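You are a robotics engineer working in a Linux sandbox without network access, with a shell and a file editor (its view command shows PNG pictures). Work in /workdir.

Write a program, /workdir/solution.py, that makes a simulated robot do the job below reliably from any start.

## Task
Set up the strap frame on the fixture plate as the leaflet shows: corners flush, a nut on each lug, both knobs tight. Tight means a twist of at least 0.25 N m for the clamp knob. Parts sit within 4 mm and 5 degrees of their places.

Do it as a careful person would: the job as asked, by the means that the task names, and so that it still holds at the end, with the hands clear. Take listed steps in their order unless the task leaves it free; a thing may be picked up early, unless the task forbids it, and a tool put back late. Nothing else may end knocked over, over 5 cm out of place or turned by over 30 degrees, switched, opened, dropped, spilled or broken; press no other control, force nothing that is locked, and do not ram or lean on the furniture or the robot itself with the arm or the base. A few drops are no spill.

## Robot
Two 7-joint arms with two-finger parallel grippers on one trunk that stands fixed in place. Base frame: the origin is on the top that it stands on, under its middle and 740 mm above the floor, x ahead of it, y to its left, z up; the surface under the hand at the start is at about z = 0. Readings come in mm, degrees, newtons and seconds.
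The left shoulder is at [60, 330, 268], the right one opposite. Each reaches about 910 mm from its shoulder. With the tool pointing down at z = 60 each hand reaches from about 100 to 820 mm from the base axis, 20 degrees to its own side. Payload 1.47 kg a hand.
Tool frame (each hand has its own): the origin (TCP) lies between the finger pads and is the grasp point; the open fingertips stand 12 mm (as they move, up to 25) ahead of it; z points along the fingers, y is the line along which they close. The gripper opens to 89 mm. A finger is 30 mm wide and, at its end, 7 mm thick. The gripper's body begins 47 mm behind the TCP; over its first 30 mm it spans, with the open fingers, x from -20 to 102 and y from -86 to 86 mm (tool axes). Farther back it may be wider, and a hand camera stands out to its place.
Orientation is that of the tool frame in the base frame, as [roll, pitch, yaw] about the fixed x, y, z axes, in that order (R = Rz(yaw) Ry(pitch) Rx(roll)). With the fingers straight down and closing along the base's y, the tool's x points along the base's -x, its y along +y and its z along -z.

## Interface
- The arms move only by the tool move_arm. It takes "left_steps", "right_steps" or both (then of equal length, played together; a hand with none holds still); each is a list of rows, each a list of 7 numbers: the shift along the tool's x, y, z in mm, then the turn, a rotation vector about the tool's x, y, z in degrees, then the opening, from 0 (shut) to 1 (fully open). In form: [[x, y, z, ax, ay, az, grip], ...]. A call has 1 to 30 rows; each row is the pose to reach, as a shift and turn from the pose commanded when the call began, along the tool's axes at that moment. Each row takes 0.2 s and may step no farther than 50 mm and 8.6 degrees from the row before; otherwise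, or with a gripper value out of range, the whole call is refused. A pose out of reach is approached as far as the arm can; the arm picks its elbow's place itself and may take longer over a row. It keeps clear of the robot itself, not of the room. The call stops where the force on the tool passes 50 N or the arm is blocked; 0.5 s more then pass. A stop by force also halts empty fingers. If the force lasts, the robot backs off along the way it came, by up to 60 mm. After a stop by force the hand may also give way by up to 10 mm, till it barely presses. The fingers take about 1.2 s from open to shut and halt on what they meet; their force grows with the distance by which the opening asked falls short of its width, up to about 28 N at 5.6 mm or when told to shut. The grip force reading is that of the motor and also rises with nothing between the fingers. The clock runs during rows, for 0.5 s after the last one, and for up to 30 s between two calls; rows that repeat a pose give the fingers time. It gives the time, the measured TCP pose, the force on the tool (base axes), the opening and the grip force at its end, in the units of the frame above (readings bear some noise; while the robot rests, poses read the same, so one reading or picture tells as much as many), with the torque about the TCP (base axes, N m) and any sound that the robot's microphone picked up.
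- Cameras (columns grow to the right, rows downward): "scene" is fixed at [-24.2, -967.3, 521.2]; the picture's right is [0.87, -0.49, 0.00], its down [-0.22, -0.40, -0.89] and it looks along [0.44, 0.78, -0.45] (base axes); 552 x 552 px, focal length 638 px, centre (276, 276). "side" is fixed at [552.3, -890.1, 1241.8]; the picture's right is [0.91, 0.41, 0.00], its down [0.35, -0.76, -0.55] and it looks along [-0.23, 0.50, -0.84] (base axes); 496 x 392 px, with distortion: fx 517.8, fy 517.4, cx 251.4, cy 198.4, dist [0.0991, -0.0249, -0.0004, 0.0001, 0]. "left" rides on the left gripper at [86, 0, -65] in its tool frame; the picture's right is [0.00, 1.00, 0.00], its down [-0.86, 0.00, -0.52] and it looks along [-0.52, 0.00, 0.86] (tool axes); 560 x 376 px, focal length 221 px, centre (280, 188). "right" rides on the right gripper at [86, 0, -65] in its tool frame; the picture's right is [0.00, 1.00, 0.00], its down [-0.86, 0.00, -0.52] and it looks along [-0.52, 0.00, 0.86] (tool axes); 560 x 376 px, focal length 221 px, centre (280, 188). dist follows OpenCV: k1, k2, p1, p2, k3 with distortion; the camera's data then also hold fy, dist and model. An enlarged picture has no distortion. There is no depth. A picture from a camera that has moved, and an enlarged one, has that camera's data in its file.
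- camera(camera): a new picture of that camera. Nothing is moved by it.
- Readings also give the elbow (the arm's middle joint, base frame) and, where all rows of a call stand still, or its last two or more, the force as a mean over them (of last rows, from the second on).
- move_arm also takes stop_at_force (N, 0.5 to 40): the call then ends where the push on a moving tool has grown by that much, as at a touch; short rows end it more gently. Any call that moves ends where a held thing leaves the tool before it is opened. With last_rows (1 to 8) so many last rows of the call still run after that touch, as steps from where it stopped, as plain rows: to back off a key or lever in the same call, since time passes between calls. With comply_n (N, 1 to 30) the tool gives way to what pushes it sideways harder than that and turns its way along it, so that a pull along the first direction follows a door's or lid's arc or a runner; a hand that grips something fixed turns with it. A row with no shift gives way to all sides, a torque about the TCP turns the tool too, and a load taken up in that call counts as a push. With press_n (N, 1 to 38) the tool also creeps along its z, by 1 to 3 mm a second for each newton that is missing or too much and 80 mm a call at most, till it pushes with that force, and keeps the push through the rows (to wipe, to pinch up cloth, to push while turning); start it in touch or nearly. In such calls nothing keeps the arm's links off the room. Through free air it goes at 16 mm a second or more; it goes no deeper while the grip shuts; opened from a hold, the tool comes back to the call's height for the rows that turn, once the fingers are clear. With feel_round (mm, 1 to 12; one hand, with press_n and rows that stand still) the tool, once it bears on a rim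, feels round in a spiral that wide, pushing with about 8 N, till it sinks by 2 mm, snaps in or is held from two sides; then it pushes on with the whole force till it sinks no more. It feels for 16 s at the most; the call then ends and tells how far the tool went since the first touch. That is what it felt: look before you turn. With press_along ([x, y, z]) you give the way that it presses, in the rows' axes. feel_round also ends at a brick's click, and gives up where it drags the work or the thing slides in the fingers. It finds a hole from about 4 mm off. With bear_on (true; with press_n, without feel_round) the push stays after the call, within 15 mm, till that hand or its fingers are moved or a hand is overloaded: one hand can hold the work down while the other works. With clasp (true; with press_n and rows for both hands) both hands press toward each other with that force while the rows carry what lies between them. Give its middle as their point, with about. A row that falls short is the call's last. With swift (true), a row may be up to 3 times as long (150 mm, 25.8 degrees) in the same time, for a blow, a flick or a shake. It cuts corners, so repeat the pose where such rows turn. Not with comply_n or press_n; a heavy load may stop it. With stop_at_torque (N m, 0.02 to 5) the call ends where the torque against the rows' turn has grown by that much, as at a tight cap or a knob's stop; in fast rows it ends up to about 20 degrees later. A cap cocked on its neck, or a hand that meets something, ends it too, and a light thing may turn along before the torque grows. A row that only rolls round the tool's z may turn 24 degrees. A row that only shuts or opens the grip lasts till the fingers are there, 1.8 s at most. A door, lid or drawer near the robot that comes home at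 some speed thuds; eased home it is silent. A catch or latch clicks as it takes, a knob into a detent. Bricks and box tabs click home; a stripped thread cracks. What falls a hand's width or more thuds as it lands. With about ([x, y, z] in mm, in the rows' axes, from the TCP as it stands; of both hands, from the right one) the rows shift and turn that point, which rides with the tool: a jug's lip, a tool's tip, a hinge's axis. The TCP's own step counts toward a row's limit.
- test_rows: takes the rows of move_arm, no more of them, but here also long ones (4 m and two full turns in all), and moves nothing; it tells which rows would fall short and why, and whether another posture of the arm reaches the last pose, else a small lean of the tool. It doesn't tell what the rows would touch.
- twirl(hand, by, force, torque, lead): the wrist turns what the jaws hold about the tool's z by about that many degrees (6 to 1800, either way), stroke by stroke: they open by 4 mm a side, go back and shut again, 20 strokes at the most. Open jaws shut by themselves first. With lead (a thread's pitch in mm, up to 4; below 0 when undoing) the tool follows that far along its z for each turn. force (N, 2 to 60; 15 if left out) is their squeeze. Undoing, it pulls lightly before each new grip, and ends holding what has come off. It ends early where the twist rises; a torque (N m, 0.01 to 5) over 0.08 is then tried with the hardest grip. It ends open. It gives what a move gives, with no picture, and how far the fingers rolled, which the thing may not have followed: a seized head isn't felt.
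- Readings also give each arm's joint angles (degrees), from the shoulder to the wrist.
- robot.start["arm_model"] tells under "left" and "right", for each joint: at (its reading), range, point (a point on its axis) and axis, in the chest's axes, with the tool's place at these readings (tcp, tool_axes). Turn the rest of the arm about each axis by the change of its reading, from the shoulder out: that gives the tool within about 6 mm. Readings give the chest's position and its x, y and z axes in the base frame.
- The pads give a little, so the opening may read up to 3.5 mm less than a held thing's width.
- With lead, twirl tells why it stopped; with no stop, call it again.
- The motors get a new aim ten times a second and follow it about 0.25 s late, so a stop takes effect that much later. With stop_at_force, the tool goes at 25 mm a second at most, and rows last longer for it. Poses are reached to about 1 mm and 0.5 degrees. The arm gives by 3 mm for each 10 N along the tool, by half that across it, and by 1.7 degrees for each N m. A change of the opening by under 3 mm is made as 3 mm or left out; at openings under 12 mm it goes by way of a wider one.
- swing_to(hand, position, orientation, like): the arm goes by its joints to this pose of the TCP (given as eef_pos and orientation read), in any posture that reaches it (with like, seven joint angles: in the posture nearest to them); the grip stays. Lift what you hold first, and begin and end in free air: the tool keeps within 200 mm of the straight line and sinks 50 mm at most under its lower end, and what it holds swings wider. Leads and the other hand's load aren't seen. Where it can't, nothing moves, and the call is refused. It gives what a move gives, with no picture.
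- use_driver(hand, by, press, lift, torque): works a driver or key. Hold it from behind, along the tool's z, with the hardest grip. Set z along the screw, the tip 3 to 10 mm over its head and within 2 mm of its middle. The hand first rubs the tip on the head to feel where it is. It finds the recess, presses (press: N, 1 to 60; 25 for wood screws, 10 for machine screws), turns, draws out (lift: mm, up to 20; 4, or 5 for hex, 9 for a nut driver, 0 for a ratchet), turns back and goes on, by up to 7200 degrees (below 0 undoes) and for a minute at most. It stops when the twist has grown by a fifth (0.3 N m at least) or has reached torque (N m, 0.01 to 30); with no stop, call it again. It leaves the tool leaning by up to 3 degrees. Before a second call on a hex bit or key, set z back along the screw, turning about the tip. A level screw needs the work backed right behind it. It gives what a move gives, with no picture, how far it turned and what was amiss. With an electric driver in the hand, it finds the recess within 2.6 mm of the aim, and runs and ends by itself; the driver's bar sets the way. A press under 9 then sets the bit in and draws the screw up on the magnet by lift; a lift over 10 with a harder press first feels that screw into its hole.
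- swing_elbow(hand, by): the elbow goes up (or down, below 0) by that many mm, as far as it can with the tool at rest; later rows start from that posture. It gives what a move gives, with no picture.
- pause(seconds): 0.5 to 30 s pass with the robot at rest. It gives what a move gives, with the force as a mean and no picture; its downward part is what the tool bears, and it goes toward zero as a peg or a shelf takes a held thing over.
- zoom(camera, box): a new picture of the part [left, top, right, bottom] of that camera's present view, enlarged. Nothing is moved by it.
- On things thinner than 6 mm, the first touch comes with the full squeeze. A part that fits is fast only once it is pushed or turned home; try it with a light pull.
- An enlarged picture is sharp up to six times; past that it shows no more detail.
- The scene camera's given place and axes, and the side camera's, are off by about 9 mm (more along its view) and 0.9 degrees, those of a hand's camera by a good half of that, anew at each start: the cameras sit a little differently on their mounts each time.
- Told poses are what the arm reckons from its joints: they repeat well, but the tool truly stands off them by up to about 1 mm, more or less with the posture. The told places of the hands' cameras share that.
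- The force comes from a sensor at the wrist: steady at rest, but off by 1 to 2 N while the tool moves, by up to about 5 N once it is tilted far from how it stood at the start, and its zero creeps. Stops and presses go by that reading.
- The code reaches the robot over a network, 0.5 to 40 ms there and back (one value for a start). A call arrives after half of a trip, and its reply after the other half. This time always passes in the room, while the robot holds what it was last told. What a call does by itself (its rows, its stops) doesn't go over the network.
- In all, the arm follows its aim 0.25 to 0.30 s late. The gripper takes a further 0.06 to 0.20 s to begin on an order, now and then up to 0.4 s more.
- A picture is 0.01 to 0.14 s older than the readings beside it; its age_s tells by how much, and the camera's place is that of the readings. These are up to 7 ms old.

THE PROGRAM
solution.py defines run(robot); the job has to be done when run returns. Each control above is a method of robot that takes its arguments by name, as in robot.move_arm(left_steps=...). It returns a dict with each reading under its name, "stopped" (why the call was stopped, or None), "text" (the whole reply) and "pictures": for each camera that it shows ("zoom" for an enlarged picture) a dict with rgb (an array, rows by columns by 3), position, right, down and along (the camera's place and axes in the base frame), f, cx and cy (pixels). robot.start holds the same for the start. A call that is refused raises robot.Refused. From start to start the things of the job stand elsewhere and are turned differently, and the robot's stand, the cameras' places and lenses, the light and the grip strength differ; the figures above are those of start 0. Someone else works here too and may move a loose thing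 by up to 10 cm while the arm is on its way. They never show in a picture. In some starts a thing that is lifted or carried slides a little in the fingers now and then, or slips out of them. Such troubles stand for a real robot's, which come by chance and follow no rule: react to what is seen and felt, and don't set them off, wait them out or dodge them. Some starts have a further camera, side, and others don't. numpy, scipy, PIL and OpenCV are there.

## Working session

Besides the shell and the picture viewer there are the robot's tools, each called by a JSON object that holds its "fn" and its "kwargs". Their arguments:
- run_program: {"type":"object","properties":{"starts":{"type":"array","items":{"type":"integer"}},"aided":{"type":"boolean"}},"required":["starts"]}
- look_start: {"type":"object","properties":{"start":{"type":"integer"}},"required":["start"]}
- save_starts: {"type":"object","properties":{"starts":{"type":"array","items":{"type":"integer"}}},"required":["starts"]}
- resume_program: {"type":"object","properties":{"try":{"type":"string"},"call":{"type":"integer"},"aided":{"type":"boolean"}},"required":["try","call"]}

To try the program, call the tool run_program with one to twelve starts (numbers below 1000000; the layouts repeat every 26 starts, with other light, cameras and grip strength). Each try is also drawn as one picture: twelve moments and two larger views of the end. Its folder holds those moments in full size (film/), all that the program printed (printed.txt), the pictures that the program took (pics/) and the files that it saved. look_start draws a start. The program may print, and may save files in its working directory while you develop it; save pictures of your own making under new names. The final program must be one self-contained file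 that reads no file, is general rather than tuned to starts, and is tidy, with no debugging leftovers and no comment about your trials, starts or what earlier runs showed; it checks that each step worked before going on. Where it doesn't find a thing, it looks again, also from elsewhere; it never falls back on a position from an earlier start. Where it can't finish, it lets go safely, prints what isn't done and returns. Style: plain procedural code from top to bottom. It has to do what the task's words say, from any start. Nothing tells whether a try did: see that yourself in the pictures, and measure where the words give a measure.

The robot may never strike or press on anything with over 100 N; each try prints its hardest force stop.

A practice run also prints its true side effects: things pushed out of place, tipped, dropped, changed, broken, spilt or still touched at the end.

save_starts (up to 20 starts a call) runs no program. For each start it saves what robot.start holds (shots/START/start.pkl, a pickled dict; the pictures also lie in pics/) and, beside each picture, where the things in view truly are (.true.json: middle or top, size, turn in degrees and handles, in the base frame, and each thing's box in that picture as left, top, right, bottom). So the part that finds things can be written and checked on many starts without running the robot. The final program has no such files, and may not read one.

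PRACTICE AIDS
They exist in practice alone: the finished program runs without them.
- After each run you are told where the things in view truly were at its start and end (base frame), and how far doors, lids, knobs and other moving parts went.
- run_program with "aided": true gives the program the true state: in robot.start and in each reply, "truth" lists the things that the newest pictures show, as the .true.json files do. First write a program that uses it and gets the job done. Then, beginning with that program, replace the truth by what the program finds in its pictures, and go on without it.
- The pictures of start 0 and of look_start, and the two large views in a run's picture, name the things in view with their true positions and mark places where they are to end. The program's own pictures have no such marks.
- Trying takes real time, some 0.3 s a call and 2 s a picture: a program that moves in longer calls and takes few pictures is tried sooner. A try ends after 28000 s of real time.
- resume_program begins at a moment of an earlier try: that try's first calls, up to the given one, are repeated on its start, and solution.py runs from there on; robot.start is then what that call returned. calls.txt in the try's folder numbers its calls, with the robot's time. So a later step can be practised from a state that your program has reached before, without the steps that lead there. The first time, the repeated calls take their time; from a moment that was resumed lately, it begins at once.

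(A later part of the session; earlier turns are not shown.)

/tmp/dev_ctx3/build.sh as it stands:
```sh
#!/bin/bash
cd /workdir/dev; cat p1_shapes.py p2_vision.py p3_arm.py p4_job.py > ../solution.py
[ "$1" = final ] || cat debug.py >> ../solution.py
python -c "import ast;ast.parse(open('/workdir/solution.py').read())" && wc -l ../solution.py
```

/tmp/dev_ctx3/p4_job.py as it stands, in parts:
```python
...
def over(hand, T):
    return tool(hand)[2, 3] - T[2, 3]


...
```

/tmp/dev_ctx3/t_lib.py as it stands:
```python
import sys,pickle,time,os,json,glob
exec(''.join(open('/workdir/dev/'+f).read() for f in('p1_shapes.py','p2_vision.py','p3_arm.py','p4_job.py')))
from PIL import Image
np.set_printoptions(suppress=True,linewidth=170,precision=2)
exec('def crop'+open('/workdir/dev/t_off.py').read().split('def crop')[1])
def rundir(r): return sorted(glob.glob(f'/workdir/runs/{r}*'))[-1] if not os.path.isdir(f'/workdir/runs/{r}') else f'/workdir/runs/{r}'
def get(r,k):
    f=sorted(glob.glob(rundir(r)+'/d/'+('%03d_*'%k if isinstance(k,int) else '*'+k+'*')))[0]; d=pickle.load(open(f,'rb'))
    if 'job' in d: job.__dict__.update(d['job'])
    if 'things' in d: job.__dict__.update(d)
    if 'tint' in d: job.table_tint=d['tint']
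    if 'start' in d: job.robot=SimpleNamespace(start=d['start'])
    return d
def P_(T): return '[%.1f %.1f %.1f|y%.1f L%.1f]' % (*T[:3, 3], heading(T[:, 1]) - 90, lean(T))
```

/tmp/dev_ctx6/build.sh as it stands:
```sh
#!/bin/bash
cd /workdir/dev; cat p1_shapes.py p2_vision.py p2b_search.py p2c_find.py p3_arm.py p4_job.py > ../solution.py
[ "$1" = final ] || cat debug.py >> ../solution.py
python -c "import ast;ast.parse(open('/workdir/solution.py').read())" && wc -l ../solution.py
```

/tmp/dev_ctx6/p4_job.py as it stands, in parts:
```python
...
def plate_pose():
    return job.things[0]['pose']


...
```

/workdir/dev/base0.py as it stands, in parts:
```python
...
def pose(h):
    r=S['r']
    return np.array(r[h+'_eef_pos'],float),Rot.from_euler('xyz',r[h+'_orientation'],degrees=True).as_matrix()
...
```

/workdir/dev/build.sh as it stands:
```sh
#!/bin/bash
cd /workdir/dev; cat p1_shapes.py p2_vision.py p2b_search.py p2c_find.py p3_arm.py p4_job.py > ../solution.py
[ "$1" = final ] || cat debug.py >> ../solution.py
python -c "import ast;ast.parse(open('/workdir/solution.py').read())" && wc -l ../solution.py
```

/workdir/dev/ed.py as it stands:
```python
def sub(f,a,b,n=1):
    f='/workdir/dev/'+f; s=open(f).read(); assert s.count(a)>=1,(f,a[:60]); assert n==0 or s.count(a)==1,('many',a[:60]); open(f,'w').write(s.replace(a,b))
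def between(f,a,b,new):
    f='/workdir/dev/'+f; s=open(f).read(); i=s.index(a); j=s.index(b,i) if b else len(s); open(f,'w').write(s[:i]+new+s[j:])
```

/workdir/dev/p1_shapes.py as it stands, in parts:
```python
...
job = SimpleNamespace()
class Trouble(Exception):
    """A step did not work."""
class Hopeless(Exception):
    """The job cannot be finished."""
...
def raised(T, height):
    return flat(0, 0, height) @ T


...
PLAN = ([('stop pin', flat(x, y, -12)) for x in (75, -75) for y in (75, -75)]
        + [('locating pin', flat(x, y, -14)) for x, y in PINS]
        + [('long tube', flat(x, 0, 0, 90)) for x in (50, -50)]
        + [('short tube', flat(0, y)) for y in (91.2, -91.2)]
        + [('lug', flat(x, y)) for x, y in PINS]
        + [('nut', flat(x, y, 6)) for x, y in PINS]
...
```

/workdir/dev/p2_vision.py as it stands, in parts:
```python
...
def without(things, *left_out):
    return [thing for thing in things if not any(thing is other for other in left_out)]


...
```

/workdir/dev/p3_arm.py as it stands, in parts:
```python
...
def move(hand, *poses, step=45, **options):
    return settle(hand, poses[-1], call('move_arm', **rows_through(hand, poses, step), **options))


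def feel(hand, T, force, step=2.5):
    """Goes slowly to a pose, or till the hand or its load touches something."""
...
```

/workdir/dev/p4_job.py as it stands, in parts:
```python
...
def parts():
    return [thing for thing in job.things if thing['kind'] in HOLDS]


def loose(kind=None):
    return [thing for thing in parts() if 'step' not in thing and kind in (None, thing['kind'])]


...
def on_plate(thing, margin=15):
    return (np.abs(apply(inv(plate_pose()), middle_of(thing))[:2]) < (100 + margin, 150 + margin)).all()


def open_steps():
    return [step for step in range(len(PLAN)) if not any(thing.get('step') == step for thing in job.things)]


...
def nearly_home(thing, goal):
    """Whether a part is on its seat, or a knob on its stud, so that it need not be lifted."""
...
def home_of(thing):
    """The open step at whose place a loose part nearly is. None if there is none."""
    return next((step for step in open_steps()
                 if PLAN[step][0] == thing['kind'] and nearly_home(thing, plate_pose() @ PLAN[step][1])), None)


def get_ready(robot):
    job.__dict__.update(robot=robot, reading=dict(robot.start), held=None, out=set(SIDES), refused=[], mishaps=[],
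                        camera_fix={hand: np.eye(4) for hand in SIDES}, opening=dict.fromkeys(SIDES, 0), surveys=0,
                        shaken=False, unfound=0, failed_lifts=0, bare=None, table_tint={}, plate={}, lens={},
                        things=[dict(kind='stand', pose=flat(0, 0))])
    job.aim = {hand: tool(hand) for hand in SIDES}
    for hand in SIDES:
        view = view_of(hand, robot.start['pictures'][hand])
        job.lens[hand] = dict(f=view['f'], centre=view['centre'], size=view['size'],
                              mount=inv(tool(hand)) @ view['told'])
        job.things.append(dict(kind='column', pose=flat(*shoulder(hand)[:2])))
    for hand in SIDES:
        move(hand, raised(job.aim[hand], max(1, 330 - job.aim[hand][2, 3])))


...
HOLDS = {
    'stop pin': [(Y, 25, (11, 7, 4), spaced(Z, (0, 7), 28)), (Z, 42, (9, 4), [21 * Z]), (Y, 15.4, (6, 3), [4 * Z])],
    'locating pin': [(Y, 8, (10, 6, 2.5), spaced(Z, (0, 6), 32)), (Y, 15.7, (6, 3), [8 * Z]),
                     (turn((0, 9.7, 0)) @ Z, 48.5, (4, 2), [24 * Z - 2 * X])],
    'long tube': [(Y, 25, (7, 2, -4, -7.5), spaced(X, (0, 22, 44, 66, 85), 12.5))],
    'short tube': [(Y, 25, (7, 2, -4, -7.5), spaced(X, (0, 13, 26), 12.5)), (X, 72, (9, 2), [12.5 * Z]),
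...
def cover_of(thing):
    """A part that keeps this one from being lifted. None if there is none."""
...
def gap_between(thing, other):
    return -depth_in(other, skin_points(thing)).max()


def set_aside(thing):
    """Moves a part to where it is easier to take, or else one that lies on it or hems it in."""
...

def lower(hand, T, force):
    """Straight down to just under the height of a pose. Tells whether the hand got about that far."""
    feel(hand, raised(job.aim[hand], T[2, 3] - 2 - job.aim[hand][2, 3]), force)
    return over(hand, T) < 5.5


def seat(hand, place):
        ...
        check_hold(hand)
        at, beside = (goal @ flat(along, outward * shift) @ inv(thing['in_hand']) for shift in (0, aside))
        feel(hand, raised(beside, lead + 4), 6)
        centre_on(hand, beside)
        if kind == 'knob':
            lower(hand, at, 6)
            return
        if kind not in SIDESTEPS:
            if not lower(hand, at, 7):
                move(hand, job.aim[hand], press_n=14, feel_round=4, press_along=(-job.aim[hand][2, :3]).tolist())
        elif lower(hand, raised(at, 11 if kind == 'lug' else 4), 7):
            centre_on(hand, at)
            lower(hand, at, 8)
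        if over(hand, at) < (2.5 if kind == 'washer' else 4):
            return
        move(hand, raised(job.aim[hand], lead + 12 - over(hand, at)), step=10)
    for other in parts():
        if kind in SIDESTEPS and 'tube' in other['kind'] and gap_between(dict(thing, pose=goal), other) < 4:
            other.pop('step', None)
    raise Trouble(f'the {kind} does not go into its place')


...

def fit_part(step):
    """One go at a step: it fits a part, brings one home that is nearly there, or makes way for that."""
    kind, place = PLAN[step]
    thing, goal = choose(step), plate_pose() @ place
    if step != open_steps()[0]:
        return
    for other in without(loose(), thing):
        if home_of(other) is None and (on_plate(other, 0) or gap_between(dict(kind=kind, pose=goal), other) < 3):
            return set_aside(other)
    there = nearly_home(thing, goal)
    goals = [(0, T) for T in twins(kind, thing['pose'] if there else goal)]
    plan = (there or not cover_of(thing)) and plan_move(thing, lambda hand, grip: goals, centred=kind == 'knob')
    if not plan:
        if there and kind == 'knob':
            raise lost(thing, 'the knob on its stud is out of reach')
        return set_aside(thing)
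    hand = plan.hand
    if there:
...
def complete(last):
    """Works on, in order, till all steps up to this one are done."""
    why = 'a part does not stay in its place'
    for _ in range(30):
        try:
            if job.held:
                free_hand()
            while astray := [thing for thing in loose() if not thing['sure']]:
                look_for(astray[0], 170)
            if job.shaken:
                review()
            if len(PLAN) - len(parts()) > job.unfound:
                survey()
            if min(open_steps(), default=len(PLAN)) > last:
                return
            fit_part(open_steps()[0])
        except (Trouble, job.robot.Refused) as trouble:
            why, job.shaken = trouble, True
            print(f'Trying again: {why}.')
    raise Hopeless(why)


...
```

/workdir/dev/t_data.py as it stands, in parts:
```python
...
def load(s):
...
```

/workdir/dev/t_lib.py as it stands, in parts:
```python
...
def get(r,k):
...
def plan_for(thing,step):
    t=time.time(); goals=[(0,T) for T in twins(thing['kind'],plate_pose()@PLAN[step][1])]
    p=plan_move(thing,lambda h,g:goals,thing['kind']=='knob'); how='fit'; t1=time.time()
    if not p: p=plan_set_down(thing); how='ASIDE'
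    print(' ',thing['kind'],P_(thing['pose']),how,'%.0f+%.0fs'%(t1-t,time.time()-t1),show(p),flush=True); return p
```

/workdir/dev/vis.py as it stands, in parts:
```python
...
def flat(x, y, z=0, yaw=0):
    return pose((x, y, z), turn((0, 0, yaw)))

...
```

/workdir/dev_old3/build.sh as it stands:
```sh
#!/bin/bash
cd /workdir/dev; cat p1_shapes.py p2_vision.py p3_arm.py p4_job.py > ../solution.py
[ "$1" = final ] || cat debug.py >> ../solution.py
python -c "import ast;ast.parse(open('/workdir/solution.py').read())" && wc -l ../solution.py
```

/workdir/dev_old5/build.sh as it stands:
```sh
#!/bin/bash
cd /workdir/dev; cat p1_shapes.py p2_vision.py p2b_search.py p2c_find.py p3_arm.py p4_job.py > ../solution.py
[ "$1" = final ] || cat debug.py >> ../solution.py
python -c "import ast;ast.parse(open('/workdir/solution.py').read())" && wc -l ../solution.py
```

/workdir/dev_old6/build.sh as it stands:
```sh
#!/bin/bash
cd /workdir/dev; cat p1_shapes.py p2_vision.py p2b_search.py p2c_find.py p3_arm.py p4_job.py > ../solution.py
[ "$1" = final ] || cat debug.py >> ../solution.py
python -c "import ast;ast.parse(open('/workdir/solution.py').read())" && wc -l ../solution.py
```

```bash
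cd /workdir && export PYTHONPATH=$PYTHONPATH:/workdir/dev && python - <<'E'
from ed import sub
f='dev/p4_job.py'
sub(f,'''def lower(hand, T, force):
    """Straight down to just under the height of a pose. Tells whether the hand got about that far."""
    feel(hand, raised(job.aim[hand], T[2, 3] - 2 - job.aim[hand][2, 3]), force)
''','''def lower(hand, T, force, touch=True):
    """Straight down to just under the height of a pose, or just over it. Tells whether the hand got about that far."""
    feel(hand, raised(job.aim[hand], T[2, 3] + (-2 if touch else 2) - job.aim[hand][2, 3]), force)
''')
sub(f,'''            if not lower(hand, at, 7):
                move(''','''            # A washer is let go early, so that the fingertips do not press on the loose bar under it.
            if not lower(hand, at, 7, touch=kind != 'washer'):
                move(''')
sub(f,"if over(hand, at) < (2.5 if kind == 'washer' else 4):","if over(hand, at) < 4:")
sub(f,'''            other.pop('step', None)
    raise Trouble(f'the {kind} does not go''','''            other.pop('step', None)
    job.jammed.add(kind)
    raise Trouble(f'the {kind} does not go''')
sub(f,'''def fit_part(step):''','''def in_the_way(thing, step):
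    """A part that has to go before a step: one astray on the plate, or a later one that crowds the place. Or None."""
    seated = dict(thing, pose=plate_pose() @ PLAN[step][1])
    berth = -np.inf if nearly_home(thing, seated['pose']) else 3 if thing['kind'] in job.jammed else -1
    for other in without(parts(), thing):
        its_step, gap = other.get('step', home_of(other)), gap_between(seated, other)
        if (on_plate(other, 0) or gap < 3) if its_step is None else (its_step > step and gap < berth):
            return other
    return None


def fit_part(step):''')
sub(f,'''    for other in without(loose(), thing):
        if home_of(other) is None and (on_plate(other, 0) or gap_between(dict(kind=kind, pose=goal), other) < 3):
            return set_aside(other)
''','''    if other := in_the_way(thing, step):
        return set_aside(other)
''')
sub(f,'''    why = 'a part does not stay in its place'
    for _ in range(30):''','''    troubles = 0
    for _ in range(60):''')
sub(f,'''            why, job.shaken = trouble, True
            print(f'Trying again: {why}.')
    raise Hopeless(why)''','''            troubles, job.shaken = troubles + 1, True
            if troubles > 24:
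                raise Hopeless(trouble)
            print(f'Trying again: {trouble}.')
    raise Hopeless('the work does not get on')''')
sub(f,"things=[dict(kind='stand', pose=flat(0, 0))])","jammed=set(), things=[dict(kind='stand', pose=flat(0, 0))])")
E
dev/build.sh final; python dev/lint.py | grep -E "^(undefined|long|unused \{)"; diff dev_old8/p4_job.py dev/p4_job.py
grep STEP runs/048_start273/say.txt | tail -4
cat > /tmp/t.py <<'E'
exec(open('/workdir/dev/t_lib.py').read())
import copy
fs=sorted(glob.glob('/workdir/runs/048_start273/d/*_step.pkl'))
for f in fs:
    job.__dict__.update(pickle.load(open(f,'rb'))); job.jammed=set(HOLDS)
    s=open_steps()[0]; t=time.time(); print(s,[in_the_way(x,s) for x in loose(PLAN[s][0])],'%.2f'%(time.time()-t),end='; ')
get('048_start273','stock')
job.__dict__.update(pickle.load(open(fs[-2],'rb'))); job.jammed=set(); P=plate_pose()
by={t['step']:t for t in parts() if 'step' in t}
print(); print([(k,PLAN[k][0],PLAN[k][1][:2,3]) for k in range(12)])
k=[k for k in range(4) if PLAN[k][1][0,3]<0][0]; lt=[k for k in (6,7) if PLAN[k][1][0,3]<0][0]
by[k].pop('step'); by[k]['pose']=flat(500,300,0)
print('pin, frame intact:',in_the_way(by[k],k)); plan_for(by[k],k)
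by[lt].pop('step'); by[lt]['pose']=flat(-6,0)@by[lt]['pose']
o=in_the_way(by[k],k); print('pin, tube shifted:',o and o['kind'], cover_of(o)['kind'], cover_of(cover_of(o))['kind'])
E
OMP_NUM_THREADS=1 python /tmp/t.py
cat > solution.py <<'E'
def run(robot):
    d = robot.start['right_eef_pos'][2] - 81.2
    r = robot.move_arm(right_steps=[[0, 0, d * j / 7, 0, 0, 0, 0] for j in range(1, 8)], stop_at_force=7)
    print(r['right_eef_pos'], r['stopped'])
    r = robot.move_arm(right_steps=[[0, 0, 0, 0, 0, 0, 42 / 89]])
    print(r['text'][-200:])
    robot.move_arm(right_steps=[[0, 0, -25 * j, 0, 0, 0, 42 / 89] for j in (1, 2, 3)])
E
```

```text
2058 ../solution.py
unused {'lying', 'run'}
 683  1203 STEP 17 washer [  0. -50.] 208
 740  1273 STEP 18 knob [ 0. 50.] 220
 770  1457 STEP 19 knob [  0. -50.] 233
 792  1487 STEP 19 knob [  0. -50.] 240Traceback (most recent call last):
  File "<stdin>", line 3, in <module>
  File "/workdir/dev/ed.py", line 2, in sub
    f='/workdir/dev/'+f; s=open(f).read(); assert s.count(a)>=1,(f,a[:60]); assert n==0 or s.count(a)==1,('many',a[:60]); open(f,'w').write(s.replace(a,b))
                           ~~~~^^^
FileNotFoundError: [Errno 2] No such file or directory: '/workdir/dev/dev/p4_job.py'
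Traceback (most recent call last):
  File "/tmp/t.py", line 6, in <module>
    s=open_steps()[0]; t=time.time(); print(s,[in_the_way(x,s) for x in loose(PLAN[s][0])],'%.2f'%(time.time()-t),end='; ')
                                               ^^^^^^^^^^
NameError: name 'in_the_way' is not defined
```

{"fn": "resume_program", "kwargs": {"try": "049_start297", "call": 767}}

```text
start 297: the program ran to its end; ended at 956 s after 3 calls; force stops 0; side effects: none; picture: runs/055_start297/film.png
truly, at the start (base frame, mm): stop pin middle [216.0, -370.0, 21.0], turned 132.0 degrees; stop pin middle [437.0, -426.0, 21.0], turned -166.0 degrees; stop pin middle [585.0, -186.0, 21.0], turned 81.0 degrees; stop pin middle [39.0, -111.0, 21.0], turned 25.0 degrees; locating pin middle [215.0, -120.0, 24.0], turned -125.0 degrees; strap lug middle [410.0, -151.0, 18.0], turned -90.0 degrees; weld nut middle [527.0, 76.0, 5.0], turned -77.0 degrees; long frame tube middle [169.0, 141.0, 13.0], turned -99.0 degrees; short frame tube middle [238.0, 480.0, 13.0], turned 177.0 degrees; clamp bar middle [597.0, 412.0, 5.0], turned -166.0 degrees; thick washer middle [411.0, -272.0, 18.0], turned -90.0 degrees; locating pin middle [520.0, -345.0, 24.0], turned 93.0 degrees; strap lug middle [411.0, -214.0, 18.0], turned -90.0 degrees; weld nut middle [476.0, 71.0, 5.0], turned -160.0 degrees; long frame tube middle [368.0, 410.0, 13.0], turned -93.0 degrees; short frame tube middle [240.0, 300.0, 13.0], turned 37.0 degrees
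truly, at the end (base frame, mm): stop pin middle [406.0, 155.0, 27.0], turned 74.0 degrees; stop pin middle [406.0, 5.0, 27.0], turned -101.0 degrees; stop pin middle [256.0, 5.0, 27.0], turned 125.0 degrees; stop pin middle [256.0, 155.0, 27.0], turned 79.0 degrees; locating pin middle [306.0, -45.0, 28.0], turned -106.0 degrees; strap lug middle [356.0, 205.0, 21.0], turned -90.0 degrees; weld nut middle [306.0, -45.0, 29.0], turned -30.0 degrees; long frame tube middle [381.0, 79.0, 31.0], turned -90.0 degrees; short frame tube middle [331.0, 171.0, 31.0], turned 90.0 degrees; clamp bar middle [332.0, 130.0, 48.0], turned 90.0 degrees; thick washer middle [331.0, 130.0, 56.0], turned -121.0 degrees; locating pin middle [356.0, 205.0, 28.0], turned 109.0 degrees; strap lug middle [306.0, -44.0, 21.0], turned -90.0 degrees; weld nut middle [356.0, 205.0, 29.0], turned 150.0 degrees; long frame tube middle [280.0, 80.0, 31.0], turned 90.0 degrees; short frame tube middle [331.0, -11.0, 31.0], turned 90.0 degrees
[330.9, 128.7, 81.6] None
right_elbow: [191.0, -221.0, 512.2]
right joints allow a turn about the tool's z of: [180.0, -210.0]
chest position: [-0.0, -0.1, 267.9]
chest axes: [[1.0, 0.0, 0.0], [0.0, 1.0, 0.0], [0.0, 0.0, 1.0]]
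```

```bash
cd /workdir && dev/build.sh final
```

```text
2058 ../solution.py
```

```bash
cd /workdir && export PYTHONPATH=$PYTHONPATH:/workdir/dev && python - <<'E'
from ed import sub
f='p4_job.py'
sub(f,'''def lower(hand, T, force):
    """Straight down to just under the height of a pose. Tells whether the hand got about that far."""
    feel(hand, raised(job.aim[hand], T[2, 3] - 2 - job.aim[hand][2, 3]), force)
''','''def lower(hand, T, force, touch=True):
    """Straight down to just under the height of a pose, or just over it. Tells whether the hand got about that far."""
    feel(hand, raised(job.aim[hand], T[2, 3] + (-2 if touch else 2) - job.aim[hand][2, 3]), force)
''')
sub(f,'''            if not lower(hand, at, 7):
                move(''','''            # A washer is let go early, so that the fingertips do not press on the loose bar under it.
            if not lower(hand, at, 7, touch=kind != 'washer'):
                move(''')
sub(f,"if over(hand, at) < (2.5 if kind == 'washer' else 4):","if over(hand, at) < 4:")
sub(f,'''            other.pop('step', None)
    raise Trouble(f'the {kind} does not go''','''            other.pop('step', None)
    job.jammed.add(kind)
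    raise Trouble(f'the {kind} does not go''')
sub(f,'''def fit_part(step):''','''def in_the_way(thing, step):
    """A part that has to go before a step: one astray on the plate, or a later one that crowds the place. Or None."""
    seated = dict(thing, pose=plate_pose() @ PLAN[step][1])
    berth = -np.inf if nearly_home(thing, seated['pose']) else 3 if thing['kind'] in job.jammed else -1
    for other in without(parts(), thing):
        its_step, gap = other.get('step', home_of(other)), gap_between(seated, other)
        if (on_plate(other, 0) or gap < 3) if its_step is None else (its_step > step and gap < berth):
            return other
    return None


def fit_part(step):''')
sub(f,'''    for other in without(loose(), thing):
        if home_of(other) is None and (on_plate(other, 0) or gap_between(dict(kind=kind, pose=goal), other) < 3):
            return set_aside(other)
''','''    if other := in_the_way(thing, step):
        return set_aside(other)
''')
sub(f,'''    why = 'a part does not stay in its place'
    for _ in range(30):''','''    troubles = 0
    for _ in range(60):''')
sub(f,'''            why, job.shaken = trouble, True
            print(f'Trying again: {why}.')
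    raise Hopeless(why)''','''            troubles, job.shaken = troubles + 1, True
            if troubles > 24:
                raise Hopeless(trouble)
            print(f'Trying again: {trouble}.')
    raise Hopeless('the work does not get on')''')
sub(f,"things=[dict(kind='stand', pose=flat(0, 0))])","jammed=set(), things=[dict(kind='stand', pose=flat(0, 0))])")
E
dev/build.sh final; python dev/lint.py | grep -E "^(undefined|long|unused \{)"; diff dev_old8/p4_job.py dev/p4_job.py; OMP_NUM_THREADS=1 python /tmp/t.py; grep -n "class Hopeless\|class Trouble" -A2 solution.py
```

```text
2072 ../solution.py
unused {'run', 'lying'}
54c54
<                         things=[dict(kind='stand', pose=flat(0, 0))])
---
>                         jammed=set(), things=[dict(kind='stand', pose=flat(0, 0))])
620,622c620,622
< def lower(hand, T, force):
<     """Straight down to just under the height of a pose. Tells whether the hand got about that far."""
<     feel(hand, raised(job.aim[hand], T[2, 3] - 2 - job.aim[hand][2, 3]), force)
---
> def lower(hand, T, force, touch=True):
>     """Straight down to just under the height of a pose, or just over it. Tells whether the hand got about that far."""
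>     feel(hand, raised(job.aim[hand], T[2, 3] + (-2 if touch else 2) - job.aim[hand][2, 3]), force)
644c644,645
<             if not lower(hand, at, 7):
---
>             # A washer is let go early, so that the fingertips do not press on the loose bar under it.
>             if not lower(hand, at, 7, touch=kind != 'washer'):
649c650
<         if over(hand, at) < (2.5 if kind == 'washer' else 4):
---
>         if over(hand, at) < 4:
654a656
>     job.jammed.add(kind)
681a684,694
> def in_the_way(thing, step):
>     """A part that has to go before a step: one astray on the plate, or a later one that crowds the place. Or None."""
>     seated = dict(thing, pose=plate_pose() @ PLAN[step][1])
>     berth = -np.inf if nearly_home(thing, seated['pose']) else 3 if thing['kind'] in job.jammed else -1
>     for other in without(parts(), thing):
>         its_step, gap = other.get('step', home_of(other)), gap_between(seated, other)
>         if (on_plate(other, 0) or gap < 3) if its_step is None else (its_step > step and gap < berth):
>             return other
>     return None
> 
> 
688,690c701,702
<     for other in without(loose(), thing):
<         if home_of(other) is None and (on_plate(other, 0) or gap_between(dict(kind=kind, pose=goal), other) < 3):
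<             return set_aside(other)
---
>     if other := in_the_way(thing, step):
>         return set_aside(other)
724,725c736,737
<     why = 'a part does not stay in its place'
<     for _ in range(30):
---
>     troubles = 0
>     for _ in range(60):
739,741c751,755
<             why, job.shaken = trouble, True
<             print(f'Trying again: {why}.')
<     raise Hopeless(why)
---
>             troubles, job.shaken = troubles + 1, True
>             if troubles > 24:
>                 raise Hopeless(trouble)
>             print(f'Trying again: {trouble}.')
>     raise Hopeless('the work does not get on')
0 [None, None, None, None] 0.03; 1 [None, None, None] 0.02; 2 [None, None] 0.01; 3 [None] 0.01; 4 [None, None] 0.01; 5 [None] 0.01; 6 [None, None] 0.05; 7 [None] 0.02; 8 [None, None] 0.02; 8 [None, None] 0.02; 9 [None] 0.01; 10 [None, None] 0.01; 11 [None] 0.01; 12 [None, None] 0.01; 13 [None] 0.00; 14 [None, None] 0.01; 15 [None] 0.01; 16 [None, None] 0.01; 17 [None] 0.00; 18 [None, None] 0.01; 19 [None] 0.01; 19 [None] 0.01; 
[(0, 'stop pin', array([75., 75.])), (1, 'stop pin', array([ 75., -75.])), (2, 'stop pin', array([-75.,  75.])), (3, 'stop pin', array([-75., -75.])), (4, 'locating pin', array([ 25., 125.])), (5, 'locating pin', array([ -25., -125.])), (6, 'long tube', array([50.,  0.])), (7, 'long tube', array([-50.,   0.])), (8, 'short tube', array([ 0. , 91.2])), (9, 'short tube', array([  0. , -91.2])), (10, 'lug', array([ 25., 125.])), (11, 'lug', array([ -25., -125.]))]
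pin, frame intact: None
  stop pin [500.0 300.0 0.0|y0.0 L0.0] fit 0+0s left cost 1.5 w25 pick [505 300 42|y-180 L0d] -> [257.0 54.5 6.1|y0.0 L0.0] tool [252 55 48|y0 L0d] open 39/39 hover 0.0 grip [-5.  0. 17.]
pin, tube shifted: long tube bar knob
22:class Trouble(Exception):
23-    """A step did not work."""
24-
--
26:class Hopeless(Exception):
27-    """The job cannot be finished."""
28-
```

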